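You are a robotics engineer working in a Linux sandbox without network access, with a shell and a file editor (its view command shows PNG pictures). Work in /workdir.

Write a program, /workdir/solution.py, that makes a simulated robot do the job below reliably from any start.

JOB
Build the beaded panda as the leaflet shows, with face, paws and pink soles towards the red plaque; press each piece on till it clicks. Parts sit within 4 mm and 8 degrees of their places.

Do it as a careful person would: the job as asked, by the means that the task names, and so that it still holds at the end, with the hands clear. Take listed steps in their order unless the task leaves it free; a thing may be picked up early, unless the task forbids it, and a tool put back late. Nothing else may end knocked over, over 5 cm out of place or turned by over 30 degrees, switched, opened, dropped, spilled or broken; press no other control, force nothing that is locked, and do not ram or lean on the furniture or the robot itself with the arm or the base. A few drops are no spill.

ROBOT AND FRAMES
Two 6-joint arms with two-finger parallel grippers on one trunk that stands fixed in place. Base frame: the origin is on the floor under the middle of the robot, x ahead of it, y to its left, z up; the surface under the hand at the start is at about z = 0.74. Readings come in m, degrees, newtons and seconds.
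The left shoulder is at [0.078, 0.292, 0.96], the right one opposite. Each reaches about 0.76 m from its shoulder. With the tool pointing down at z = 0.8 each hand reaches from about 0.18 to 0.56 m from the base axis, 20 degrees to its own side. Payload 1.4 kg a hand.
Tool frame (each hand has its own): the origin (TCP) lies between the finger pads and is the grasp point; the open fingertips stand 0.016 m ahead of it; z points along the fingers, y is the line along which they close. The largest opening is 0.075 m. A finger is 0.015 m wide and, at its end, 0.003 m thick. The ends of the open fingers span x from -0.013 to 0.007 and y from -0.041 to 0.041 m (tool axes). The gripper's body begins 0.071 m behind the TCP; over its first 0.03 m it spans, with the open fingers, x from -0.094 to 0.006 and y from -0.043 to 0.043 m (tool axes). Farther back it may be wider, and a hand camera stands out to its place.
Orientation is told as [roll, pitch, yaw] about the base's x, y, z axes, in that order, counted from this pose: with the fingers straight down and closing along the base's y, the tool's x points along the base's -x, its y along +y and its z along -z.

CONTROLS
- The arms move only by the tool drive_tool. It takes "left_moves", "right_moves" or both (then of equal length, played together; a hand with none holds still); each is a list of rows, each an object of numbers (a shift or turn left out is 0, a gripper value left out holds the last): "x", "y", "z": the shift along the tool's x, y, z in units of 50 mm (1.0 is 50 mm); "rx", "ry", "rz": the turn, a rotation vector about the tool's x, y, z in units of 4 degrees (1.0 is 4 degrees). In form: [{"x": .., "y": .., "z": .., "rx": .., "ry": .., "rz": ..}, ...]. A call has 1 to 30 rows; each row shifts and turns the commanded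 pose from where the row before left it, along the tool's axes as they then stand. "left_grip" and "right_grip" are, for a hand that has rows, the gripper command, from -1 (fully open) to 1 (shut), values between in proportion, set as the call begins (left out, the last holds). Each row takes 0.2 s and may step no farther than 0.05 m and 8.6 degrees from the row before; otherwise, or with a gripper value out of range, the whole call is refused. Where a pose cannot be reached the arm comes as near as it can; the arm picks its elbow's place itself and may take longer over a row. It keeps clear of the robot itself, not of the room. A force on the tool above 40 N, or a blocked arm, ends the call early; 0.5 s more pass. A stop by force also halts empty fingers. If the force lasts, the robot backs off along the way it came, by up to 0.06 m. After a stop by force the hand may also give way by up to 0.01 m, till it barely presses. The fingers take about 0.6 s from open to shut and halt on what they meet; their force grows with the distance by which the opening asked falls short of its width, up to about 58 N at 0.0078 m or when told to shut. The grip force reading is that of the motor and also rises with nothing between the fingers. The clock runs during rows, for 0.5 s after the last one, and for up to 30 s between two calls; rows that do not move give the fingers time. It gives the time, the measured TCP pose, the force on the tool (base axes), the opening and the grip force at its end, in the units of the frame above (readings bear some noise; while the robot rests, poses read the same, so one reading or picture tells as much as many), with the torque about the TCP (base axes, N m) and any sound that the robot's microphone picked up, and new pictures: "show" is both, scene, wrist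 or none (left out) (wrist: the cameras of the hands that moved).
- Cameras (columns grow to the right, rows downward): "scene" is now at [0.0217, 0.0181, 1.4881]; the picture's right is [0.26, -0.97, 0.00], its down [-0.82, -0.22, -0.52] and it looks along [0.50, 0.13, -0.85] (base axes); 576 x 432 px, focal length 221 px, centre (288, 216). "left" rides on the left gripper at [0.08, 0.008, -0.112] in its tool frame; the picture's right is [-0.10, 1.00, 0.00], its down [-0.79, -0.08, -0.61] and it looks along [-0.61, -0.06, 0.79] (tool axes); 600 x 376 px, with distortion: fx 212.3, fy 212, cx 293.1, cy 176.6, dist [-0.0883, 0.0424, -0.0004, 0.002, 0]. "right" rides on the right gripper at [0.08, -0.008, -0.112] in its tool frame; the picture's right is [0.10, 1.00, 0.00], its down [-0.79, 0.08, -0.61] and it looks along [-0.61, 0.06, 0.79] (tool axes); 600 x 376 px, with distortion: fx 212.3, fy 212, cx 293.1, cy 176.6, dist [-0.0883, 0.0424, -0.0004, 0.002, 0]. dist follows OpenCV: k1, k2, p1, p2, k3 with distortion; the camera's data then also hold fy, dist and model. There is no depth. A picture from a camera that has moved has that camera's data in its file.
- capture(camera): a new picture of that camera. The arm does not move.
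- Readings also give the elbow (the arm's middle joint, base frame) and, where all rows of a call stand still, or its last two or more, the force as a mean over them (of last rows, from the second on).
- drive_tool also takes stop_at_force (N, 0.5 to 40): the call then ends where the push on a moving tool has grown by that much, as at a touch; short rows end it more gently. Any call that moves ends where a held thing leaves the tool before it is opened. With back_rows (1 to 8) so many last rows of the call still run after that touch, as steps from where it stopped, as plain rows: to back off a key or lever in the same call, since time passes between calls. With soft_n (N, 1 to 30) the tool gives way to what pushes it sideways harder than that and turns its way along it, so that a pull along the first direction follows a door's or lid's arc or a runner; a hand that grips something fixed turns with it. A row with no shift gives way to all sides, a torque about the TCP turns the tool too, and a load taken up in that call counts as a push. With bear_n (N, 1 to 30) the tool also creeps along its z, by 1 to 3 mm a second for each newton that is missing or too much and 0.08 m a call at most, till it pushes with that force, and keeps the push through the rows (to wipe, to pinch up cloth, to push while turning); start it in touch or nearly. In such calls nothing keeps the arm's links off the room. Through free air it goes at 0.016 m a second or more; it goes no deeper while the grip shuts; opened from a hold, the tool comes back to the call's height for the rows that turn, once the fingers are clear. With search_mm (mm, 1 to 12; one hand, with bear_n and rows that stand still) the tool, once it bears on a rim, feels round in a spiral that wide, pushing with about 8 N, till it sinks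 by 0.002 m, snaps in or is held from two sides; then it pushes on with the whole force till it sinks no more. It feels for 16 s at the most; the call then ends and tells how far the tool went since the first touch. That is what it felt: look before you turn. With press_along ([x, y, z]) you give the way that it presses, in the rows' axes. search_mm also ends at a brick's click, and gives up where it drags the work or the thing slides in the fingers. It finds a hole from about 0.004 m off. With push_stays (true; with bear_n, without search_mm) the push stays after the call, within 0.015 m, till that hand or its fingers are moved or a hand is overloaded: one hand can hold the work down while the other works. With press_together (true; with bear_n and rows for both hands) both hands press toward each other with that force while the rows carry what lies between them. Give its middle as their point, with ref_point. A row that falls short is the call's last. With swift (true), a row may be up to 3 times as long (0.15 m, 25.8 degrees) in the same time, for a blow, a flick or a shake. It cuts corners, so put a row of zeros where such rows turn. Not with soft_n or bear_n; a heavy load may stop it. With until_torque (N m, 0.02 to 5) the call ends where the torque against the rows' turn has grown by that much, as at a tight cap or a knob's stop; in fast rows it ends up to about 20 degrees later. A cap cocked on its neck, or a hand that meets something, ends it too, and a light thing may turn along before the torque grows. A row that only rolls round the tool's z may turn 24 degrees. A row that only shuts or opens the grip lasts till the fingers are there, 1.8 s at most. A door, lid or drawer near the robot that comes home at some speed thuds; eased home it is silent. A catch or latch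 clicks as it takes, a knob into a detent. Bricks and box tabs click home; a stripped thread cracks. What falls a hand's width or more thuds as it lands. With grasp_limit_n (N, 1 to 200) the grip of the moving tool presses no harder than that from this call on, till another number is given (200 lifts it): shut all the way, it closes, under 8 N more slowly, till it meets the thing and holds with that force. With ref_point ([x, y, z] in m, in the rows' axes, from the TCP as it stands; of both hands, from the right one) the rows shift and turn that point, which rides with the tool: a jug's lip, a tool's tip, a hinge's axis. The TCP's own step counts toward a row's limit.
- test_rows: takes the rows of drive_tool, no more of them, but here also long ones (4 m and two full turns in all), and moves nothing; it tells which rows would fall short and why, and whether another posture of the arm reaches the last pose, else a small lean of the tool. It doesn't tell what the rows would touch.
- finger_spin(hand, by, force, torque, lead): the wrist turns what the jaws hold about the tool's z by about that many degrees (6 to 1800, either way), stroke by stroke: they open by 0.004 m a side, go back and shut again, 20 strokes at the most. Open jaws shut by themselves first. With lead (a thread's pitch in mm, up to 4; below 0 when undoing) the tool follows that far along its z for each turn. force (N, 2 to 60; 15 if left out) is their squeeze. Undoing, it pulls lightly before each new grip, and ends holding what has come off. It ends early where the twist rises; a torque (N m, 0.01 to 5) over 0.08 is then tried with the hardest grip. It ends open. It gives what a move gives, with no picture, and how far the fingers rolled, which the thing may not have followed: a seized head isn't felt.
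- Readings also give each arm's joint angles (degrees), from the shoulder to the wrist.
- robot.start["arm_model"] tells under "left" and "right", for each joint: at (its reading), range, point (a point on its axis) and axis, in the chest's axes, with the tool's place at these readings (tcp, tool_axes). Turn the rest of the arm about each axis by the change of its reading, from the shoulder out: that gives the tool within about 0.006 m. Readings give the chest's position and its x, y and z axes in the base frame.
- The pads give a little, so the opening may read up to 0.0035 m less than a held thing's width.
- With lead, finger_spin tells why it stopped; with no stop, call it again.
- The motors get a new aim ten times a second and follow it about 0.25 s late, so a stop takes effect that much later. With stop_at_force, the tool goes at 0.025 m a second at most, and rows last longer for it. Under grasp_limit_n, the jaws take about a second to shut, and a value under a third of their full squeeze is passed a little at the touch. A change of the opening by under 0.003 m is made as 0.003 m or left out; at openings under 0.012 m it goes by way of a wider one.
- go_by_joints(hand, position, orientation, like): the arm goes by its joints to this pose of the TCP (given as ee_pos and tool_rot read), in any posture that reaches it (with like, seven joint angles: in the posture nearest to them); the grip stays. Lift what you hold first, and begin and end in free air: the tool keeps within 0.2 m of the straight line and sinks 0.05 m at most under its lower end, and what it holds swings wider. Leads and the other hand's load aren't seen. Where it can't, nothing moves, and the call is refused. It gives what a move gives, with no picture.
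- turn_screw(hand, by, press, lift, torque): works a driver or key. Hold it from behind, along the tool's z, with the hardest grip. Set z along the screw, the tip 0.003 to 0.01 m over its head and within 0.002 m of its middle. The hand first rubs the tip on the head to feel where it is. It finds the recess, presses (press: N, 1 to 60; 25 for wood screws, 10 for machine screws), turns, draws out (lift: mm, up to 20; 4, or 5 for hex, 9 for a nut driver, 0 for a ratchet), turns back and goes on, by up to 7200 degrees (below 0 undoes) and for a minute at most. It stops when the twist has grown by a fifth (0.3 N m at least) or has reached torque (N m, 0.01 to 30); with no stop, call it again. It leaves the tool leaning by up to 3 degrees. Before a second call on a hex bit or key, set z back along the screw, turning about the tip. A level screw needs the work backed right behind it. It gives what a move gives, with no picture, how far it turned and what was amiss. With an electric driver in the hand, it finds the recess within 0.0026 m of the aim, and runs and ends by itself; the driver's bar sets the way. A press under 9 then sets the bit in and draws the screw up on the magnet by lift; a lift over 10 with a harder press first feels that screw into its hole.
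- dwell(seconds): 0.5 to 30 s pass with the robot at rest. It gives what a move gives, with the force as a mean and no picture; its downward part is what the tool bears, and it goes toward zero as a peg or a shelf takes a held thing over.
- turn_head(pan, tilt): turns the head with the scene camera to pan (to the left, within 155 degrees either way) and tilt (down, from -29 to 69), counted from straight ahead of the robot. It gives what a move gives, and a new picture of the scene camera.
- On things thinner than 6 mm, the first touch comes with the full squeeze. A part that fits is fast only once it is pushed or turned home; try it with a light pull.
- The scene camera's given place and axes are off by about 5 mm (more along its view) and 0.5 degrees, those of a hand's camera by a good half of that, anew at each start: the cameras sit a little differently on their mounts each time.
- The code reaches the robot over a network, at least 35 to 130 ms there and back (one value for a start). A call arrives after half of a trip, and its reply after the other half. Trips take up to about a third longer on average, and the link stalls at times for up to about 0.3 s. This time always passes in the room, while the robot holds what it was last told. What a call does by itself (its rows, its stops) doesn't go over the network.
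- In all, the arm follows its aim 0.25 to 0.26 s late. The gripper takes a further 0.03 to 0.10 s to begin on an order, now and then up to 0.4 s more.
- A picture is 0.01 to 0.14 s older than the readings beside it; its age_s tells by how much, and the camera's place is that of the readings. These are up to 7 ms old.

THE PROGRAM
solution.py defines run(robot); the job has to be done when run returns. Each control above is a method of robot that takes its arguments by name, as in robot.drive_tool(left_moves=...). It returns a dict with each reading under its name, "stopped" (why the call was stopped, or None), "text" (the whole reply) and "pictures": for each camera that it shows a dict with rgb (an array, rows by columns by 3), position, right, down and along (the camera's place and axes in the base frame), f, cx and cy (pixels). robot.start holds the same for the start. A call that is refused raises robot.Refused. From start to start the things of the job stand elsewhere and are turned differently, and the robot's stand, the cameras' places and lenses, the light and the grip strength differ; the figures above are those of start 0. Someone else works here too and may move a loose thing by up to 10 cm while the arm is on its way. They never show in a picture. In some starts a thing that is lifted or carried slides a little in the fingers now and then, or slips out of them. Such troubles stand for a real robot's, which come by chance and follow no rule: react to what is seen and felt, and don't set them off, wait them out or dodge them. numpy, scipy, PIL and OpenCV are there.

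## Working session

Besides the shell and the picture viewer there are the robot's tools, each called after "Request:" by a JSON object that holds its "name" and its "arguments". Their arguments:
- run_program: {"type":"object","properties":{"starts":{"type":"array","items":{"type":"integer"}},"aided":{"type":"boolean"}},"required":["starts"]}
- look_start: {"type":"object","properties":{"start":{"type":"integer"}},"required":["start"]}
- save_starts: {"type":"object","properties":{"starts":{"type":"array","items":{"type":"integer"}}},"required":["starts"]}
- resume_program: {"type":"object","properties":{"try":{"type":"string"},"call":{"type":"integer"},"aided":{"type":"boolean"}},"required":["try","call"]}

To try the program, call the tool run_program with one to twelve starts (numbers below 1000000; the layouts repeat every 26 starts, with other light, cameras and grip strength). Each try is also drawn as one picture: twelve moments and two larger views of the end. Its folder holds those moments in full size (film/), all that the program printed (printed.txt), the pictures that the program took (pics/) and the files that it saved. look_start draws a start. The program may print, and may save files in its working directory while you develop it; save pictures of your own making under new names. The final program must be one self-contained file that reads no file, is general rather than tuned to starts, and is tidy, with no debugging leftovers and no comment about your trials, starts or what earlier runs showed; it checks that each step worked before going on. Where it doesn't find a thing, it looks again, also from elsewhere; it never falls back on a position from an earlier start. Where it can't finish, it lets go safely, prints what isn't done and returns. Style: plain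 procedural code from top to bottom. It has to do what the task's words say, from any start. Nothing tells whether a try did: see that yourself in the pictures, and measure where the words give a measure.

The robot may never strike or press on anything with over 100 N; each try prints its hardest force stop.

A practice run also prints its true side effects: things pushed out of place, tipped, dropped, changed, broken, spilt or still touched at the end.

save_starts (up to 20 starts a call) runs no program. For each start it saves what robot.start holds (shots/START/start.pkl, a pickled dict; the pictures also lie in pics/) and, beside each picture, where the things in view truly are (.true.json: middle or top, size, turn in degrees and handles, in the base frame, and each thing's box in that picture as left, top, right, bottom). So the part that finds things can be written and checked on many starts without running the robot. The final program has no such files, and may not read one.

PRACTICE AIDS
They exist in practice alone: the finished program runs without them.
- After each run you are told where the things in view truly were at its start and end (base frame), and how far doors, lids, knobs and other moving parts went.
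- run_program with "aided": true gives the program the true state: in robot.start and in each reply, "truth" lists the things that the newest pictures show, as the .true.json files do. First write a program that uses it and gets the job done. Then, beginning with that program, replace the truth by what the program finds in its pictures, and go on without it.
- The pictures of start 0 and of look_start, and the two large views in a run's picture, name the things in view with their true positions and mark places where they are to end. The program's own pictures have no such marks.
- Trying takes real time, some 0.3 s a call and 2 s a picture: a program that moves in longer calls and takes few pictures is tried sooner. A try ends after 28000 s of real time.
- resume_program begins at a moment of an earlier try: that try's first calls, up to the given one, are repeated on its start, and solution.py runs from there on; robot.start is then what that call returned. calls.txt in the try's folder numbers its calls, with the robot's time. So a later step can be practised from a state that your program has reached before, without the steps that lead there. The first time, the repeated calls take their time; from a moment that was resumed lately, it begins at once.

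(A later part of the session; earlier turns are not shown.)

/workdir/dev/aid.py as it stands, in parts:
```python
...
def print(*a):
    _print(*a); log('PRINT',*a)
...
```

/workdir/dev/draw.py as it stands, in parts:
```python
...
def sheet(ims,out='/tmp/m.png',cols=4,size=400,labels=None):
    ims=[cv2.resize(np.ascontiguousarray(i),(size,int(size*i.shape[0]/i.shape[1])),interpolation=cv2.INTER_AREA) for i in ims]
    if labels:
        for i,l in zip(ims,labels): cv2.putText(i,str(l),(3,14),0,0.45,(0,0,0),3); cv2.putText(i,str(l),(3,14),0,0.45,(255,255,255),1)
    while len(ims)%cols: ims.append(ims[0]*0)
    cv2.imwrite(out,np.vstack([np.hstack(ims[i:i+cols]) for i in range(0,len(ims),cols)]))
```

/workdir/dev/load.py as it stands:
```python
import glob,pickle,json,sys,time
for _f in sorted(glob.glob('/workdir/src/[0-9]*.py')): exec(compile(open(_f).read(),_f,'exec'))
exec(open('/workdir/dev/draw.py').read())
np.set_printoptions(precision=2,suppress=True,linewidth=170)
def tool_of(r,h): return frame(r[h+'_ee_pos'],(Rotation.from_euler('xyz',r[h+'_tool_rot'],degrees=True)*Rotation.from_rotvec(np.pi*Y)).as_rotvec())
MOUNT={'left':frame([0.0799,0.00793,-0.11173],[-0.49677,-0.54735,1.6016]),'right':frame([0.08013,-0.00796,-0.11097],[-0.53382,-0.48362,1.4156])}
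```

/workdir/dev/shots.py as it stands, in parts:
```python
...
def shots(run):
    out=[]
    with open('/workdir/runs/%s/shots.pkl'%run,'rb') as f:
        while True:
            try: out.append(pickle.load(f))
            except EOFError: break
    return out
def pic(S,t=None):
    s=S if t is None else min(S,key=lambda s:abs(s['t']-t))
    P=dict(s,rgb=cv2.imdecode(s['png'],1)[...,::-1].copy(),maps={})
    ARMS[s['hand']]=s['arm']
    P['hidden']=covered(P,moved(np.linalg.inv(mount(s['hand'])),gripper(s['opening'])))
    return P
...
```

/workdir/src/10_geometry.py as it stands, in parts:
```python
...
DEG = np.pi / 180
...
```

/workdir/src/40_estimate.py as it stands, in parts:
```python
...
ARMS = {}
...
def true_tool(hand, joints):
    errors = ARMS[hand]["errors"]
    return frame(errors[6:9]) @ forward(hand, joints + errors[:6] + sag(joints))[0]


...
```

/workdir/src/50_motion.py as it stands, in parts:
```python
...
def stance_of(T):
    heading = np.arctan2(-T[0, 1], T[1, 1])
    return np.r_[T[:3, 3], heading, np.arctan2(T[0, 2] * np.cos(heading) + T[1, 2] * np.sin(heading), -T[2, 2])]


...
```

```bash
cd /workdir; cat src/90_*.py; cat dev/aid.py dev/ed.py dev/shots.py
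```

```text
# ---------------------------------------------------------------- the job

def park(hand):
    if np.linalg.norm(between(tool_now(hand), parked(hand))[:3]) > 30 * MM:
        travel(hand, parked(hand), None if ARMS[hand]["held"] else OPEN)


def clear_hands():
    """Parks both hands and looks at the table; a part that a hand still holds is put down first."""
    for hand in HANDS:
        held = ARMS[hand]["held"]
        if held and opening_now(hand) < held["opening"] - 4 * MM:
            ARMS[hand]["held"] = None
        park(hand)
    survey()
    for hand in HANDS:
        if ARMS[hand]["held"]:
            put_down(hand, resting_place(hand))
            park(hand)


def resting_place(hand):
    """Where, and turned how, the held part is most easily put down."""
    poses = np.array([[standing(*spot[:2], turn) for turn in HEADINGS] for spot in free_spots(WORLD["maps"], 45 * MM, 12)]).reshape(-1, 4, 4)
    costs = effort(hand, holding_at(hand, poses), opening_now(hand) + 10 * MM, WORLD["maps"], 2)
    if not np.isfinite(costs).any():
        raise Trouble("no room to put a part down")
    return poses[np.argmin(costs)]


def nearest_hand(pose):
    return min(HANDS, key=lambda hand: np.linalg.norm(pose[:3, 3] - SHOULDER[hand]))


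def ready(hand):
    """Gets the other hand out of the way, and this one calibrated."""
    park(HANDS[1 - HANDS.index(hand)])
    if not ARMS[hand]["calibrated"]:
        calibrate(hand)
    return hand


def arrange_base(steps):
    """Makes sure of the plinth's place, and slides it to where the hands get at it if the body is there to hold it by."""
    if not WORLD["base_known"]:
        hand = ready(nearest_hand(WORLD["base"]))
        if not WORLD["base_known"]:
            locate_base(hand, 2, 25 * MM, spread_of(5, 1, 0.2, 4))
    plan = plan_shift(steps[:3]) if steps[0][0] in ("foot", "tail") else None
    if plan:
        slide_base(ready(plan["hand"]), plan["grasp"], plan["way"])
    return plan is None


def add_part(name, places):
    """Takes one part a move nearer to one of these places. Gives the place, once the part is on."""
    thing = likeliest(name)
    if thing is None:
        raise Trouble("no " + name + " in sight")
    plan = plan_move(dict(thing, name=name), places, thing)
    hand = ready(plan["hand"] if np.isfinite(plan["cost"]) else nearest_hand(thing["pose"]))
    base = locate_base(hand, 2, 20 * MM, spread_of(3, 1, 0.2, 2))[0]
    track = locate_part(hand, thing)
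    if thing["name"] != name:
        return None
    plan = plan_move(thing, places, thing)
    if not np.isfinite(plan["cost"]):
        thing["misses"] += 1
        raise Trouble("no way to move the " + name)
    if plan["hand"] != hand:
        return None
    pick_up(hand, thing, track, plan["grasp"])
    if plan["place"] is None:
        put_down(hand, plan["target"])
    else:
        press_on(hand, base, plan["target"])
    return plan["place"]


def begin(robot):
    WORLD.update(robot=robot, reply=robot.start, clicked=False, things=[], built=PLINTH)
    for hand in HANDS:
        ARMS[hand] = dict(first_errors(hand), mount=np.linalg.inv(tool_reading(hand)) @ camera_of(robot.start["pictures"][hand]),
                          held=None, calibrated=False)
        jump(hand, joints_for(hand, parked(hand)))
    robot.turn_head(pan=10, tilt=57)


def run(robot):
    begin(robot)
    for index, (name, places) in enumerate(STEPS):
        places = list(places)
        for _ in range(12 * len(places)):
            try:
                clear_hands()
                if arrange_base([(name, places)] + STEPS[index + 1:]):
                    place = add_part(name, places)
                    places = [other for other in places if other != place]
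            except Trouble as trouble:
                print(trouble)
            if not places:
                break
        if places:
            print("Not done: the", name, "and the steps after it.")
            break
    clear_hands()


import pickle,time,traceback
np.set_printoptions(precision=1,suppress=True,linewidth=190)
OUT=open('out.txt','w')
def log(*a):
    _print('%6.1f'%WORLD['reply']['clock'],*a,file=OUT); OUT.flush()
_print=print
def print(*a):
    _print(*a); log('PRINT',*a)
NAME={'panda body':'body','panda shoulder yoke':'yoke','panda head':'head','panda ear':'ear','panda foot':'foot','panda tail':'tail','bamboo stalk':'stalk','bamboo sprig':'sprig','panda plinth':'plinth'}
OFF={'yoke':(0,8.5),'head':(0,2.3),'sprig':(-6.5,0)}
def true_pose(t): return frame([*t['centre'][:2],t['foot_top_z'][0]],t['yaw']*DEG*Z)@frame(np.r_[OFF.get(NAME[t['name']],(0,0)),0]*MM)
def truth_near(name,T):
    c=[t for t in WORLD['reply'].get('truth',[]) if NAME.get(t['name'])==name]
    if not c: return ''
    t=min(c,key=lambda t:apart(true_pose(t),T)); P=true_pose(t); sym=SYMMETRY.get(name,1)
    return 'TRUE-est %s yaw %.1f tilt %s'%((P[:3,3]-T[:3,3])*1e3,((yaw_of(P)-yaw_of(T))/DEG+sym/2)%sym-sym/2,t['tilt'])
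def show(T): return '%s yaw %.1f'%(T[:3,3]*1e3,yaw_of(T)/DEG)
def wrapped(name,after=None,before=None):
    f=globals()[name]
    def g(*a,**k):
        if before: before(*a,**k)
        r=f(*a,**k)
        if after: after(r,*a,**k)
        return r
    globals()[name]=g
VERBOSE=0.02
FINE=False
def _sent(r,hand,rows,**k):
    ex=[l for l in r['text'].split('\n') if not any(l.startswith(k) for k in ('left_','right_','chest','head','left joints','right joints','clock','pictures'))]
    if ex: log('   send',hand,len(rows),ex,'F',r[hand+'_ft_force'],'w',r[hand+'_grip_width'])
wrapped('send',_sent)
def _pic(): return max([int(f[:3]) for f in __import__('os').listdir('pics')],default=0) if __import__('os').path.isdir('pics') else 0
wrapped('survey',lambda r:log('survey base',show(WORLD['base_seen']),' '.join('%s%s(%d,%d)%.2f'%(t['name'],'!'*t['known'],*t['pose'][:2,3]*1e3,max(t['scores'].values())) for t in WORLD['things'])))
wrapped('calibrate',lambda r,h:log('calibrated',h,ARMS[h]['errors'][:6]/DEG,ARMS[h]['errors'][6:12]*1e3,ARMS[h]['errors'][12:]/DEG))
wrapped('locate_part',lambda tr,h,t:log('located',h,t['name'],show(tr['pose']),'doubt',doubt_of(tr)/np.repeat([MM,DEG],3),[(round(float(v['match']),2),round(v['strain'])) for v in tr['views']],truth_near(t['name'],tr['pose'])))
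wrapped('locate_base',lambda r,h,*a:log('base',h,show(r[0]['pose']),len(r[1]),[(round(float(v['match']),2),round(v['strain'])) for v in r[0]['views']],truth_near('plinth',r[0]['pose'])))
wrapped('plan_move',lambda p,t,*a:log('plan',t['name'],p['hand'],'%.1f'%p['cost'],p['place'],'grasp',stance_of(p['grasp'])[3:]/DEG,show(p['target'])))
wrapped('update',lambda T,tr,pic,what:log('   update',what,show(T),'vs track',(T[:3,3]-tr['pose'][:3,3])*1e3,'match %.2f n %d strain %.0f'%(tr['views'][-1]['match'],tr['views'][-1]['points'],tr['views'][-1]['strain']),truth_near(what,T)))
def _load(v,h,pic,sz):
    H=ARMS[h]['held']; d=between(H['frame'],v['frame']); R=(mount(h)@H['frame'])[:3,:3]
    log('   load',H['name'],'w %.1f'%(pic['opening']*1e3),'shift(tool)',R@d[:3]*1e3,'turn(tool)',R@d[3:]/DEG,'match %.2f n %d'%(v['match'],v['points']),truth_near(H['name'],pic['camera']@v['frame']))
wrapped('fit_load',_load)
wrapped('sink',lambda r,h,T,z,*a:log('   sink to %.1f'%(z*1e3),r,'off',(tool_now(h)[:3,3]-T[:3,3])*1e3,'F',WORLD['reply'][h+'_ft_force']))
_press=press
def press(hand,point,forces):
    T0=tool_now(hand); d=drive
    def dd(*a,**k):
        d(*a,**k); log('      press moved',(tool_now(hand)[:3,3]-T0[:3,3])*1e3,between(T0,tool_now(hand))[3:]/DEG,'part z %.1f'%(((tool_now(hand)@mount(hand)@ARMS[hand]['held']['frame'])[2,3]-point[2])*1e3 if ARMS[hand]['held'] else 0),'F',WORLD['reply'][hand+'_ft_force'],WORLD['clicked'])
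    globals()['drive']=dd
    try: return _press(hand,point,forces)
    finally: globals()['drive']=d
wrapped('put_down',lambda r,h,p:log('put down',show(p)))
wrapped('press_on',lambda r,h,tr,p:log('PRESSED ON',show(p)))
wrapped('plan_shift',lambda p,*a:p and log('shift',p['hand'],stance_of(p['grasp'])[3:]/DEG,show(p['way'][-1])))
wrapped('same_beads',lambda r,*a:r or log('   beads differ'))
SHOTS=open('shots.pkl','wb')
def _shot(P,h):
    pickle.dump(dict({k:v for k,v in P.items() if k not in ('rgb','hidden','maps')},hand=h,t=WORLD['reply']['clock'],png=cv2.imencode('.png',P['rgb'][...,::-1])[1],truth=WORLD['reply'].get('truth'),
        arm=dict(ARMS[h],held=ARMS[h]['held'] and dict(ARMS[h]['held'],picture=None)),base=WORLD['base']),SHOTS); SHOTS.flush()
wrapped('snapshot',_shot)
_run=run
def run(robot):
    try: _run(robot)
    except Exception:
        log(traceback.format_exc()); raise
def sub(f,old,new,cnt=1):
    f='/workdir/src/'+[g for g in __import__('os').listdir('/workdir/src') if g.startswith(f)][0] if f[0].isdigit() else f
    s=open(f).read(); assert old in s,(f,old); open(f,'w').write(s.replace(old,new) if cnt==0 else s.replace(old,new,cnt))
def cut(f,a,b,new):
    f='/workdir/src/'+[g for g in __import__('os').listdir('/workdir/src') if g.startswith(f)][0] if f[0].isdigit() else f
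    s=open(f).read(); i=s.index(a); j=s.index(b,i) if b else len(s); open(f,'w').write(s[:i]+new+s[j:])
exec(open('/workdir/dev/load.py').read())
NAME={'panda body':'body','panda shoulder yoke':'yoke','panda head':'head','panda ear':'ear','panda foot':'foot','panda tail':'tail','bamboo stalk':'stalk','bamboo sprig':'sprig','panda plinth':'plinth'}
def shots(run):
    out=[]
    with open('/workdir/runs/%s/shots.pkl'%run,'rb') as f:
        while True:
            try: out.append(pickle.load(f))
            except EOFError: break
    return out
def pic(S,t=None):
    s=S if t is None else min(S,key=lambda s:abs(s['t']-t))
    P=dict(s,rgb=cv2.imdecode(s['png'],1)[...,::-1].copy(),maps={})
    ARMS[s['hand']]=s['arm']
    P['hidden']=covered(P,moved(np.linalg.inv(mount(s['hand'])),gripper(s['opening'])))
    return P
def overlay(P,shapes,box=None,k=3):
    im=cv2.resize(P['rgb'],None,fx=k,fy=k,interpolation=cv2.INTER_CUBIC)
    for shape,col in shapes:
        pts=outline(P,shape,[])[0]
        for u,v in pixels(P,pts): cv2.circle(im,(int((u+.5)*k),int((v+.5)*k)),1,col,-1)
    if box: im=im[box[1]*k:box[3]*k,box[0]*k:box[2]*k]
    return im
def scenes(run):
    return sorted(glob.glob('/workdir/runs/%s/pics/*scene.png'%run),key=lambda f:int(f.split('/')[-1].split('_')[0]))
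def scene(f):
    j=json.load(open(f[:-4]+'.json')); P=dict(j,rgb=cv2.imread(f)[...,::-1].copy())
    return P
def built_upto(n):
    b=list(PLINTH)
    for name,p in [(n_,p) for n_,ps in STEPS for p in ps][:n]: b=b+moved(frame(np.array(p)*MM),SHAPES[name])
    return b
```

```bash
cd /workdir; ls runs | tail -40 | tr '\n' ' '; echo; for s in 4 5; do echo == $s; grep -n -B14 "did not close on the foot" runs/022_start$s/out.txt | cut -c1-230 | head -70; done
```

```text
002_start1 004_start1 005_start1 006_start1 007_start20 008_start20 009_start3 010_start20 011_start20 012_start3 012_start7 013_start20 014_start19 015_start19 016_start19 017_start19 018_start19 018_start22 019_start19 020_start0 020_start17 021_start0 021_start1 021_start11 021_start17 021_start19 021_start8 022_start0 022_start12 022_start13 022_start14 022_start15 022_start17 022_start19 022_start2 022_start3 022_start4 022_start5 022_start8 
== 4
173-1205.8 located left foot [198.1 185.  740.9] yaw 72.4 doubt [0.7 0.7 1.  0.4 0.4 1.7] [(1.0, 1), (0.97, 2), (1.0, 1)] TRUE-est [ 5.9  1.  -0.9] yaw -0.4 tilt 0
174-1212.3    update foot [196.1 185.9 742.6] yaw 72.5 vs track [-1.8  0.8  2. ] match 1.00 n 29 strain 1 TRUE-est [ 7.9  0.1 -2.6] yaw -0.5 tilt 0
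175-1215.9    sink to 16.0 True off [-0.3 -0.7 16.4] F [-1.3, 1.1, 0.8]
176-1216.7    update foot [195.8 186.  742.7] yaw 72.4 vs track [-2.2  1.   2.3] match 1.00 n 35 strain 1 TRUE-est [ 8.2 -0.  -2.7] yaw -0.4 tilt 0
177-1218.8    sink to 0.0 True off [ 0.1 -0.1  0.3] F [-0.1, 0.0, 2.6]
178-1224.2    load foot w 22.2 shift(tool) [ 0.3 -0.   0.2] turn(tool) [-0.1  0.   0.2] match 0.95 n 19 TRUE-est [ 7. -0. -3.] yaw -0.0 tilt 0
179-1228.7    sink to 60.0 True off [-1.2 -0.2 58.4] F [-1.0, 1.3, -0.5]
180-1243.2 DROP foot 0.06 (0, [0.295, 0.165, 0.751], 'dist 6')
181-1243.2 survey base [460.8  43.5 740. ] yaw 15.0 body(296,54)0.86 yoke(478,-230)0.72 body(330,-50)0.68 tail(380,167)0.79 ear(289,159)0.73 ear(467,191)0.73 holder!(487,-108)0.62 ear(379,-150)0.54 ear(564,171)0.49 tail(606,359)0.
182-1274.5 located right foot [287.  162.3 741.7] yaw 89.3 doubt [0.6 0.7 0.9 0.4 0.4 1.6] [(1.0, 1), (0.97, 1), (1.0, 1), (0.95, 1)] TRUE-est [ 8.   2.7 -1.7] yaw 0.7 tilt 0
183-1278.9    update foot [286.9 162.3 742.3] yaw 89.1 vs track [-0.1 -0.   0.5] match 0.97 n 34 strain 0 TRUE-est [ 8.1  2.7 -2.3] yaw 0.9 tilt 0
184-1283.2    sink to 16.0 True off [-0.6 -0.1 16.7] F [0.6, -0.7, 0.2]
185-1284.1    update foot [287.2 162.5 742.9] yaw 89.0 vs track [0.2 0.2 0.7] match 0.97 n 38 strain 1 TRUE-est [ 7.8  2.5 -2.9] yaw 1.0 tilt 0
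186-1286.2    sink to 0.0 True off [0.1 0.5 0.4] F [-0.1, -0.6, 0.5]
187:1291.2 PRINT the fingers did not close on the foot
== 5
148- 990.0    update tail [ 360.3 -192.8  740.3] yaw -0.0 vs track [0.  0.3 0.2] match 0.88 n 25 strain 0 TRUE-est [ 4.7  6.8 -0.3] yaw 0.0 tilt 0
149- 994.1    sink to 16.0 True off [-0.5  0.2 15.5] F [0.1, -0.9, 0.5]
150- 995.0    update tail [ 360.4 -192.7  740.2] yaw -0.0 vs track [0.1 0.4 0.1] match 0.89 n 28 strain 0 TRUE-est [ 4.6  6.7 -0.2] yaw 0.0 tilt 0
151- 997.1    sink to 0.0 True off [0.3 0.5 1.3] F [0.6, 0.2, -0.1]
152-1003.2    load tail w 18.9 shift(tool) [ 0.1 -0.  -0. ] turn(tool) [-0. -0.  0.] match 0.71 n 14 TRUE-est [ 5.1  8.  -0.4] yaw -0.2 tilt 1
153-1007.0    sink to 110.0 True off [  0.4  -0.4 108.9] F [-0.3, -0.4, -0.6]
154-1008.9    send right 4 ['heard: thud'] F [0.3, 0.1, -0.2] w 0.0751
155-1019.8 DROP tail 0.11 (0, [0.364, -0.187, 0.749], 'dist 9')
156-1019.8 survey base [472.8  39.8 740. ] yaw -90.0 body(332,59)0.85 head(531,-207)0.80 yoke(581,-187)0.80 foot!(575,-92)0.82 tail(361,-193)0.78 ear(334,-104)0.72 ear(552,-289)0.69 foot(269,-34)0.60 holder!(445,-116)0.63 head(685
157-1049.9 located right foot [575.8 -93.6 740.3] yaw 32.4 doubt [0.6 0.8 1.1 0.4 0.4 1.3] [(0.94, 1), (1.0, 0), (0.9, 3), (1.0, 2), (1.0, 3)] TRUE-est [ 3.2  7.6 -0.3] yaw 2.6 tilt 0
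158-1056.7    update foot [574.5 -92.5 739.7] yaw 32.3 vs track [-1.3  0.8 -0.3] match 0.95 n 38 strain 1 TRUE-est [4.5 6.5 0.3] yaw 2.7 tilt 0
159-1060.7    sink to 16.0 True off [ 0.2 -1.  16. ] F [-4.0, -2.0, 1.8]
160-1061.5    update foot [574.7 -93.4 739.6] yaw 32.3 vs track [-1.  -0.1 -0.3] match 0.97 n 40 strain 0 TRUE-est [4.3 7.4 0.4] yaw 2.7 tilt 0
161-1063.6    sink to 0.0 True off [-0.7  1.3  0. ] F [0.9, 0.2, -0.1]
162:1070.1 PRINT the fingers did not close on the foot
163-1079.1 survey base [472.8  39.8 740. ] yaw -90.0 body(332,59)0.85 head(531,-207)0.80 yoke(581,-187)0.80 foot!(575,-93)0.82 tail(361,-193)0.79 ear(334,-104)0.72 ear(552,-289)0.69 foot(269,-34)0.60 holder!(445,-116)0.63 head(686
164-1112.3 located right foot [574.8 -91.8 739.3] yaw 32.5 doubt [1.  0.9 1.  0.4 0.4 1.4] [(0.9, 5), (1.0, 0), (0.97, 3), (1.0, 1), (1.0, 1)] TRUE-est [3.2 6.8 0.7] yaw 2.5 tilt 0
165-1117.1    update foot [574.1 -91.1 738.7] yaw 32.7 vs track [-0.6  0.5 -0.4] match 0.97 n 37 strain 1 TRUE-est [3.9 6.1 1.3] yaw 2.3 tilt 0
166-1121.5    sink to 16.0 True off [-0.3  1.  14.2] F [-0.8, 0.0, 1.2]
167-1123.1    update foot [574.4 -90.7 739.5] yaw 32.7 vs track [-0.2  0.9  0.2] match 0.95 n 40 strain 1 TRUE-est [3.6 5.7 0.5] yaw 2.3 tilt 0
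168-1125.2    sink to 0.0 True off [-0.8  0.5 -0.8] F [0.0, -0.1, 0.7]
169:1129.2 PRINT the fingers did not close on the foot
170-1138.2 survey base [472.8  39.8 740. ] yaw -90.0 body(332,59)0.85 head(531,-207)0.80 yoke(581,-187)0.80 foot!(574,-91)0.82 tail(361,-192)0.79 ear(334,-104)0.72 ear(552,-289)0.65 ear(272,-34)0.60 holder!(445,-116)0.63
171-1166.5 located right foot [574.  -90.9 740.3] yaw 32.7 doubt [0.8 1.2 1.1 0.4 0.4 1.4] [(1.0, 1), (0.97, 1), (1.0, 1), (0.97, 1)] TRUE-est [ 4.   5.9 -0.3] yaw 2.3 tilt 0
172-1171.3    update foot [573.3 -91.  739.7] yaw 32.6 vs track [-0.6 -0.1 -0.3] match 0.97 n 37 strain 0 TRUE-est [4.7 6.  0.3] yaw 2.4 tilt 0
173-1175.0    sink to 16.0 True off [ 0.3  0.3 16.6] F [-0.2, 0.2, -0.3]
174-1175.8    update foot [573.4 -91.4 739.8] yaw 32.7 vs track [-0.4 -0.5 -0.2] match 0.90 n 40 strain 1 TRUE-est [4.6 6.4 0.2] yaw 2.3 tilt 0
175-1178.0    sink to 0.0 True off [0.3 0.9 1. ] F [0.2, 0.9, 0.3]
176:1184.6 PRINT the fingers did not close on the foot
```

```bash
cd /workdir; grep -n -B14 "met something on the way to the stalk" runs/022_start14/out.txt | cut -c1-230 | head -40; cat dev/e3.py; cat dev/world.py dev/load.py dev/draw.py dev/mont.py
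```

```text
87- 526.1 survey base [449.5  12.6 740. ] yaw -135.0 body(417,171)0.88 yoke(356,-255)0.78 ear(247,-37)0.78 body(386,71)0.00 stalk(405,-174)0.56 tail(517,-124)0.80 foot(328,-114)0.58 ear(588,-18)0.57 ear(619,140)0.57 head(639,84)0.
88- 541.1 located left body [418.  176.4 740.3] yaw -0.0 doubt [0.7 0.7 0.9 0.4 0.4 0.8] [(1.0, 1), (1.0, 1)] TRUE-est [ 3.   4.6 -0.3] yaw 0.0 tilt 0
89- 545.8    update body [416.4 175.4 739.3] yaw -0.2 vs track [-1.3 -0.7 -0.5] match 0.99 n 72 strain 3 TRUE-est [4.6 5.6 0.7] yaw 0.2 tilt 0
90- 549.0    sink to 16.0 True off [ 0.3 -0.8 15.8] F [-0.3, 0.5, 0.5]
91- 549.8    update body [416.  175.  738.8] yaw -0.2 vs track [-1.5 -0.7 -0.5] match 0.87 n 75 strain 4 TRUE-est [5.  6.  1.2] yaw 0.2 tilt 0
92- 552.0    sink to 0.0 True off [0.3 0.  0.1] F [0.7, -0.3, -0.8]
93- 557.2    load body w 53.8 shift(tool) [ 0.5 -0.5  0.1] turn(tool) [-0.   0.1  0. ] match 0.85 n 55 TRUE-est [5.8 4.6 0.8] yaw 0.2 tilt 1
94- 561.4    sink to 110.0 True off [ -1.5   0.1 108.7] F [-1.1, 1.0, -1.0]
95- 563.1    send left 4 ['heard: thud'] F [1.1, -0.2, 0.1] w 0.0749
96- 574.1 DROP body 0.11 (0, [0.418, 0.18, 0.769], 'dist 3')
97- 574.1 survey base [449.5  12.6 740. ] yaw -135.0 body(414,171)0.86 yoke(356,-255)0.78 ear(247,-37)0.76 stalk(405,-174)0.56 body(386,71)0.00 tail(517,-124)0.80 foot(328,-114)0.58 ear(588,-19)0.58 ear(619,140)0.57 head(639,84)0.
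98- 594.0 located left stalk [ 400.9 -180.4  741.1] yaw 17.9 doubt [1.  1.1 1.  0.3 0.2 1.1] [(0.98, 2), (0.98, 3)] TRUE-est [7.1 9.4 4.9] yaw 1.1 tilt 0
99- 598.1    update stalk [ 404.3 -179.   743.2] yaw 18.3 vs track [2.4 0.7 1.6] match 0.48 n 103 strain 7 TRUE-est [7.7 8.  2.8] yaw 2.7 tilt 4
100- 600.8    sink to 16.0 False off [ 5.  -7.3 36.5] F [1.1, -0.6, 4.7]
101: 600.8 PRINT the fingers met something on the way to the stalk


import os
START=int(os.getcwd().split('start')[-1])
def truth_of(name,xy):
    r=WORLD['robot'].capture(camera='scene'); c=[t for t in r['truth']+WORLD['reply'].get('truth',[]) if NAME.get(t['name'])==name]
    return min(c,key=lambda t:np.hypot(t['centre'][0]-xy[0],t['centre'][1]-xy[1])) if c else None
def tn(name,T):
    c=[t for t in WORLD['reply'].get('truth',[]) if NAME.get(t['name'])==name]
    return min(c,key=lambda t:apart(true_pose(t),T)) if c else None
def yoke_test():
    clear_hands(); thing=likeliest('yoke'); hand=ready('right' if START==0 else 'left')
    hd=6 if START in (19,8) else 18
    combos_=[(t,dy,dz) for dz in (0,-3) for dy in (0,3) for t in ((0,10,20,30) if hd==6 else (10,20,30,40))]
    for t,dy,dz in combos_:
        try:
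            thing=likeliest('yoke'); 
            grasp=frame(np.array([0,dy,dz])*MM)@grasps('yoke')[hd,(t+30)//10]
            if not np.isfinite(effort(hand,(thing['pose']@grasp)[None],0.069,chart(thing),0 if dz else 1)).all(): log('Y skip',t); continue
            track=locate_part(hand,thing); part=track['pose']
            hover_over(hand,part@grasp,0.069)
            for height in (16*MM,0):
                part=update(track,snapshot(hand),'yoke'); sink(hand,part@grasp,height)
            settle(hand,part@grasp); snapshot(hand); A=tn('yoke',part); off=(tool_now(hand)-part@grasp)[:3,3]*1e3; F=WORLD['reply'][hand+'_ft_force']; T0=tool_now(hand)
            grip(hand,0); P0=snapshot(hand); B=tn('yoke',part); T1=tool_now(hand)
            d=between(true_pose(A),true_pose(B))
            sits=np.linalg.inv(tool_now(hand))@part
            held=ARMS[hand]['held']={'name':'yoke','frame':np.linalg.inv(mount(hand))@sits,'opening':opening_now(hand),'picture':P0}
            rise(hand,20*MM); P1=snapshot(hand); C=tn('yoke',part); T2=tool_now(hand)
            log('Y hd',hd*15,'tilt',t,'dy',dy,'dz',dz,'off',off,'F',F,'w %.1f'%(P0['opening']*1e3),'closing moved',d[:3]*1e3,'yaw %.0f'%(d[5]/DEG),'tilt',B['tilt'],'tool moved',(T1-T0)[:3,3]*1e3,'lifted: tilt',C['tilt'],'z',round((C['centre'][2]-B['centre'][2]-(T2-T1)[2,3])*1e3,1),'same',same_beads(held,P1),'w %.1f'%(P1['opening']*1e3))
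            sink(hand,T1,-6*MM,3*MM); WORLD['clicked']=False; _press(hand,part[:3,3],[10,20,28]); P2=snapshot(hand); log('Y    pressed: same',same_beads(held,P2),'w %.1f'%(P2['opening']*1e3),'tilt',tn('yoke',part)['tilt'])
            let_go(hand); thing['pose']=upright(part)
        except Trouble as e:
            log('Y trouble',e); ARMS[hand]['held']=None; clear_hands()
def drop_test(names):
    for k,name in enumerate(names):
        for rep in range(3):
            try:
                clear_hands(); thing=likeliest(name)
                if thing is None: break
                picks={h:pick_effort(h,name,part_frame(thing),chart(thing))+grasp_cost(name) for h in HANDS}
                hand=ready(min(HANDS,key=lambda h:picks[h].min()+1.5*(not ARMS[h]['calibrated'])))
                track=locate_part(hand,thing)
                if thing['name']!=name: continue
                c=pick_effort(hand,name,part_frame(thing),chart(thing))+grasp_cost(name)
                if not np.isfinite(c.min()): break
                pick_up(hand,thing,track,grasps(name).reshape(-1,4,4)[np.argmin(c)])
                pose=resting_place(hand); h=(30,60,110)[rep]*MM; T=holding_at(hand,pose)
                hover_over(hand,T); sink(hand,T,h,30*MM)
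                ARMS[hand]['held']=None; grip(hand,OPEN); WORLD['robot'].dwell(seconds=4); park(hand)
                t=truth_of(name,pose[:2,3]); log('DROP',name,h,t and (t['tilt'],t['centre'],'dist %.0f'%(1e3*np.hypot(*(t['centre'][:2]-pose[:2,3])))))
                if t is None: break
                if t['tilt']>5:
                    survey()
                    if t['centre'][2]<0.7: break
                    c=np.array(t['centre']); hand=ready(nearest_hand(frame(c)))
                    r=0.06 if name=='stalk' else 0.025
                    WORLD['things'].append(dict(name='body',pose=standing(*c[:2]),seen=standing(*c[:2]),known=False,misses=9,scores={'body':0})); update_maps()
                    tr=new_track(hand,moved(frame(-GRIPS[name][0]*MM*Z*(name!='stalk')*0),SHAPES['tail']),standing(*c[:2]),spread_of(6,6,10,10))
                    for v in range(5):
                        P=look(tr,0.19 if name=='stalk' else 0.13); tr['views'].append({'joints':P['joints']}); log('TOPPLED',name,t['centre'])
                    break
            except Trouble as e: print(e)
def run(robot):
    try:
        begin(robot)
        if START in (0,17,19,8): yoke_test()
        else:
            names=['ear','tail','foot','yoke','sprig','head','body','stalk']
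            if START in (2,3,4,5):
                for name,places in STEPS[6:]:
                    for _ in range(4):
                        try:
                            clear_hands()
                            if arrange_base([(name,places)]) and add_part(name,places): break
                        except Trouble as e: print(e)
                names=['head','body','ear','tail','foot']
            else: names=names[START%4*2:]+names[:START%4*2]; names=names[:6]
            drop_test(names)
        clear_hands()
    except Exception: log(traceback.format_exc())
exec(open('/workdir/dev/load.py').read())
LAY=pickle.load(open('/workdir/dev/layouts.pkl','rb'))
NAME={'panda body':'body','panda shoulder yoke':'yoke','panda head':'head','panda ear':'ear','panda foot':'foot','panda tail':'tail','bamboo stalk':'stalk','bamboo sprig':'sprig','panda plinth':'plinth'}
OFF={'yoke':(0,8.5),'head':(0,2.3),'sprig':(-6.5,0)}
def true_pose(t): return standing(*t['centre'][:2],t['yaw']*DEG)@frame(np.r_[OFF.get(NAME[t['name']],(0,0)),0]*MM)
def set_layout(L):
    for h in HANDS: ARMS[h]=dict(first_errors(h),mount=MOUNT[h],held=None)
    things=[dict(name=NAME[t['name']],pose=true_pose(t),known=True,misses=0) for t in LAY[L] if t['name'] in NAME]
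    base=[t for t in things if t['name']=='plinth']
    WORLD.clear(); WORLD.update(things=[t for t in things if t['name']!='plinth'],base=base[0]['pose'],built=list(PLINTH),clutter=np.full(GRID,TABLE),tabletop=(SPOTS_OF_TABLE[...,0]>0.2)&(SPOTS_OF_TABLE[...,0]<0.62))
    for t in LAY[L]:
        if 'leaflet' in t['name']:
            p=carry(np.linalg.inv(standing(*t['centre'][:2],t['yaw']*DEG)),SPOTS_OF_TABLE)
            o=(np.abs(p[...,0])<0.215)&(p[...,1]>-0.1)
            WORLD['clutter']=TABLE+np.minimum(22*MM+2*CELL*ndimage.distance_transform_edt(o),0.28)*o
import glob,pickle,json,sys,time
for _f in sorted(glob.glob('/workdir/src/[0-9]*.py')): exec(compile(open(_f).read(),_f,'exec'))
exec(open('/workdir/dev/draw.py').read())
np.set_printoptions(precision=2,suppress=True,linewidth=170)
def tool_of(r,h): return frame(r[h+'_ee_pos'],(Rotation.from_euler('xyz',r[h+'_tool_rot'],degrees=True)*Rotation.from_rotvec(np.pi*Y)).as_rotvec())
MOUNT={'left':frame([0.0799,0.00793,-0.11173],[-0.49677,-0.54735,1.6016]),'right':frame([0.08013,-0.00796,-0.11097],[-0.53382,-0.48362,1.4156])}
def draw_fit(picture,shape,T,others=(),reach=3,scale=3,pad=25,full=False):
    pts,out,col=outline(picture,moved(T,shape),others)
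    im=picture['rgb'][...,::-1]
    im=cv2.resize((255*(im/255.)**0.75).astype(np.uint8),None,fx=scale,fy=scale,interpolation=cv2.INTER_CUBIC)
    allp=pixels(picture,carry(T,np.vstack([p for p,c in shape])))
    if len(pts):
        e,n,ok=find_edges(picture,pts,out,col,reach)
        for a,b,o in zip(pixels(picture,pts),e,ok):
            cv2.circle(im,tuple(np.round((a+.5)*scale-.5).astype(int)),1,(255,255,0),-1)
            cv2.circle(im,tuple(np.round((b+.5)*scale-.5).astype(int)),1,(0,255,0) if o else (0,0,255),-1)
    if full: return im[::-1,::-1]
    c=(allp.min(0)+allp.max(0))/2; h=(allp.max(0)-allp.min(0)).max()/2+pad
    return cv2.getRectSubPix(im,(int(2*h*scale),)*2,tuple(map(float,(c*scale).clip(0,[im.shape[1],im.shape[0]]))))[::-1,::-1]
def sheet(ims,out='/tmp/m.png',cols=4,size=400,labels=None):
    ims=[cv2.resize(np.ascontiguousarray(i),(size,int(size*i.shape[0]/i.shape[1])),interpolation=cv2.INTER_AREA) for i in ims]
    if labels:
        for i,l in zip(ims,labels): cv2.putText(i,str(l),(3,14),0,0.45,(0,0,0),3); cv2.putText(i,str(l),(3,14),0,0.45,(255,255,255),1)
    while len(ims)%cols: ims.append(ims[0]*0)
    cv2.imwrite(out,np.vstack([np.hstack(ims[i:i+cols]) for i in range(0,len(ims),cols)]))
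import cv2,glob,sys,numpy as np
def mont(fs,out,cols=2,crop=None,scale=1,rot=True,gamma=1.0):
    ims=[]
    for f in fs:
        im=cv2.imread(f) if isinstance(f,str) else f
        if rot: im=cv2.rotate(im,cv2.ROTATE_180)
        if crop: im=im[crop[1]:crop[3],crop[0]:crop[2]]
        if scale!=1: im=cv2.resize(im,None,fx=scale,fy=scale,interpolation=cv2.INTER_CUBIC)
        if gamma!=1: im=(255*(im/255.)**gamma).astype(np.uint8)
        im=im.copy()
        if isinstance(f,str): cv2.putText(im,f.split('/')[-1][:-4],(3,12),0,0.45,(0,255,255),1)
        ims.append(im)
    while len(ims)%cols: ims.append(ims[0]*0)
    cv2.imwrite(out,np.vstack([np.hstack(ims[i:i+cols]) for i in range(0,len(ims),cols)]))
```

View /workdir/start0/pics/000_scene.png

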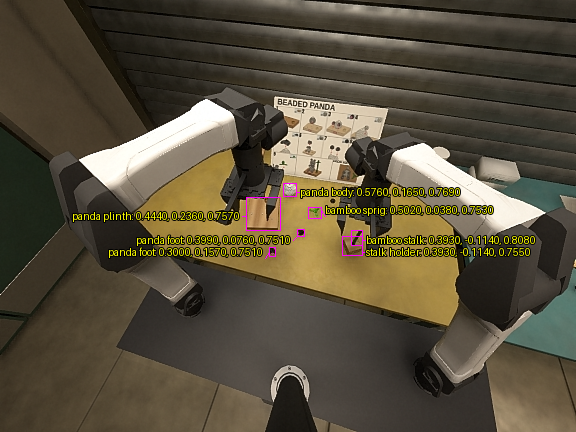

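```bash
cd /workdir; cat > /tmp/a.py <<'E'
exec(open('dev/shots.py').read())
S=shots('022_start14')
ims=[];lab=[]
for s in S:
    if 575<s['t']<640:
        P=pic(s); ims.append(P['rgb'][::-1,::-1,::-1]); lab.append('%.1f'%s['t'])
        t=[t for t in s['truth'] if 'stalk' in t['name']]
        ARMS[s['hand']]=s['arm']
        print(s['t'],stance_of(true_tool(s['hand'],s['joints']))*[1e3,1e3,1e3,1/DEG,1/DEG],s['opening'],[(x['name'],x['centre'],x['tilt']) for x in t])
sheet(ims[:6],cols=3,size=600,labels=lab)
E
OMP_NUM_THREADS=1 python /tmp/a.py; sed -n 100,112p runs/022_start14/out.txt | cut -c1-220
```

```text
587.6 [ 366.68  -95.08  861.86 -156.73   10.96] 0.0749 [('bamboo stalk', [0.408, -0.171, 0.808], 0), ('stalk holder', [0.408, -0.171, 0.755], 0)]
594.0 [ 332.13 -181.16  892.56  -85.07   26.19] 0.0749 [('bamboo stalk', [0.408, -0.171, 0.808], 0), ('stalk holder', [0.408, -0.171, 0.755], 0)]
598.1 [ 396.43 -179.65  893.65  -57.37   30.75] 0.0248 [('bamboo stalk', [0.412, -0.171, 0.808], 4), ('stalk holder', [0.408, -0.171, 0.755], 0)]
624.3 [ 330.98 -180.85  858.21  -83.55   28.25] 0.0746 [('bamboo stalk', [0.415, -0.174, 0.808], 9), ('stalk holder', [0.408, -0.171, 0.755], 0)]
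630.7 [ 388.79  -93.67  844.35 -159.57    1.39] 0.0746 [('bamboo stalk', [0.415, -0.174, 0.808], 9), ('stalk holder', [0.408, -0.171, 0.755], 0)]
635.7 [ 334.75 -128.82  839.44 -112.72    7.52] 0.0746 [('bamboo stalk', [0.415, -0.174, 0.808], 9), ('stalk holder', [0.408, -0.171, 0.755], 0)]
 600.8    sink to 16.0 False off [ 5.  -7.3 36.5] F [1.1, -0.6, 4.7]
 600.8 PRINT the fingers met something on the way to the stalk
 610.6 survey base [449.5  12.6 740. ] yaw -135.0 body(414,171)0.86 yoke(356,-255)0.78 ear(247,-37)0.77 body(386,71)0.00 stalk!(400,-180)0.56 tail(516,-124)0.79 foot(328,-114)0.58 ear(618,140)0.59 ear(588,-19)0.57 head(6
 643.4 located left stalk [ 404.9 -181.1  741.2] yaw 19.6 doubt [1.1 1.1 1.  0.3 0.3 1.4] [(0.58, 3), (0.46, 2), (0.45, 2), (0.97, 3)] TRUE-est [10.1  7.1  3.8] yaw 14.4 tilt 9
 648.8    update stalk [ 405.4 -180.3  741.1] yaw 19.3 vs track [ 0.2  0.4 -0.1] match 0.57 n 101 strain 3 TRUE-est [9.6 6.3 3.9] yaw 14.7 tilt 9
 651.8    sink to 16.0 True off [-1.3  1.1 10.4] F [1.4, -2.2, 0.9]
 652.7    update stalk [ 405.3 -180.5  741.3] yaw 19.2 vs track [-0.   0.1  0.1] match 0.62 n 120 strain 2 TRUE-est [8.7 6.5 4.7] yaw 14.8 tilt 8
 653.8    sink to 0.0 True off [-0.5  0.5 -0.1] F [0.5, -1.4, 0.1]
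 660.2    load stalk w 10.6 shift(tool) [-0.3 -1.8  0. ] turn(tool) [ 0.7 -0.  -0.4] match 0.90 n 72 TRUE-est [9.7 6.8 2.5] yaw 14.9 tilt 6
 666.5    sink to 60.0 True off [-0.5 -1.3 61.2] F [0.4, -0.6, -0.2]
 680.5 DROP stalk 0.06 (90, [0.336, 0.076, 0.746], 'dist 81')
 680.5 survey base [449.5  12.6 740. ] yaw -135.0 body(414,171)0.87 yoke(356,-256)0.78 ear(247,-37)0.77 body(386,71)0.00 tail(517,-124)0.80 foot(328,-114)0.59 ear(618,140)0.59 ear(588,-18)0.57 head(639,84)0.43 holder!(40
 692.3 TOPPLED stalk [0.336, 0.076, 0.746]
```

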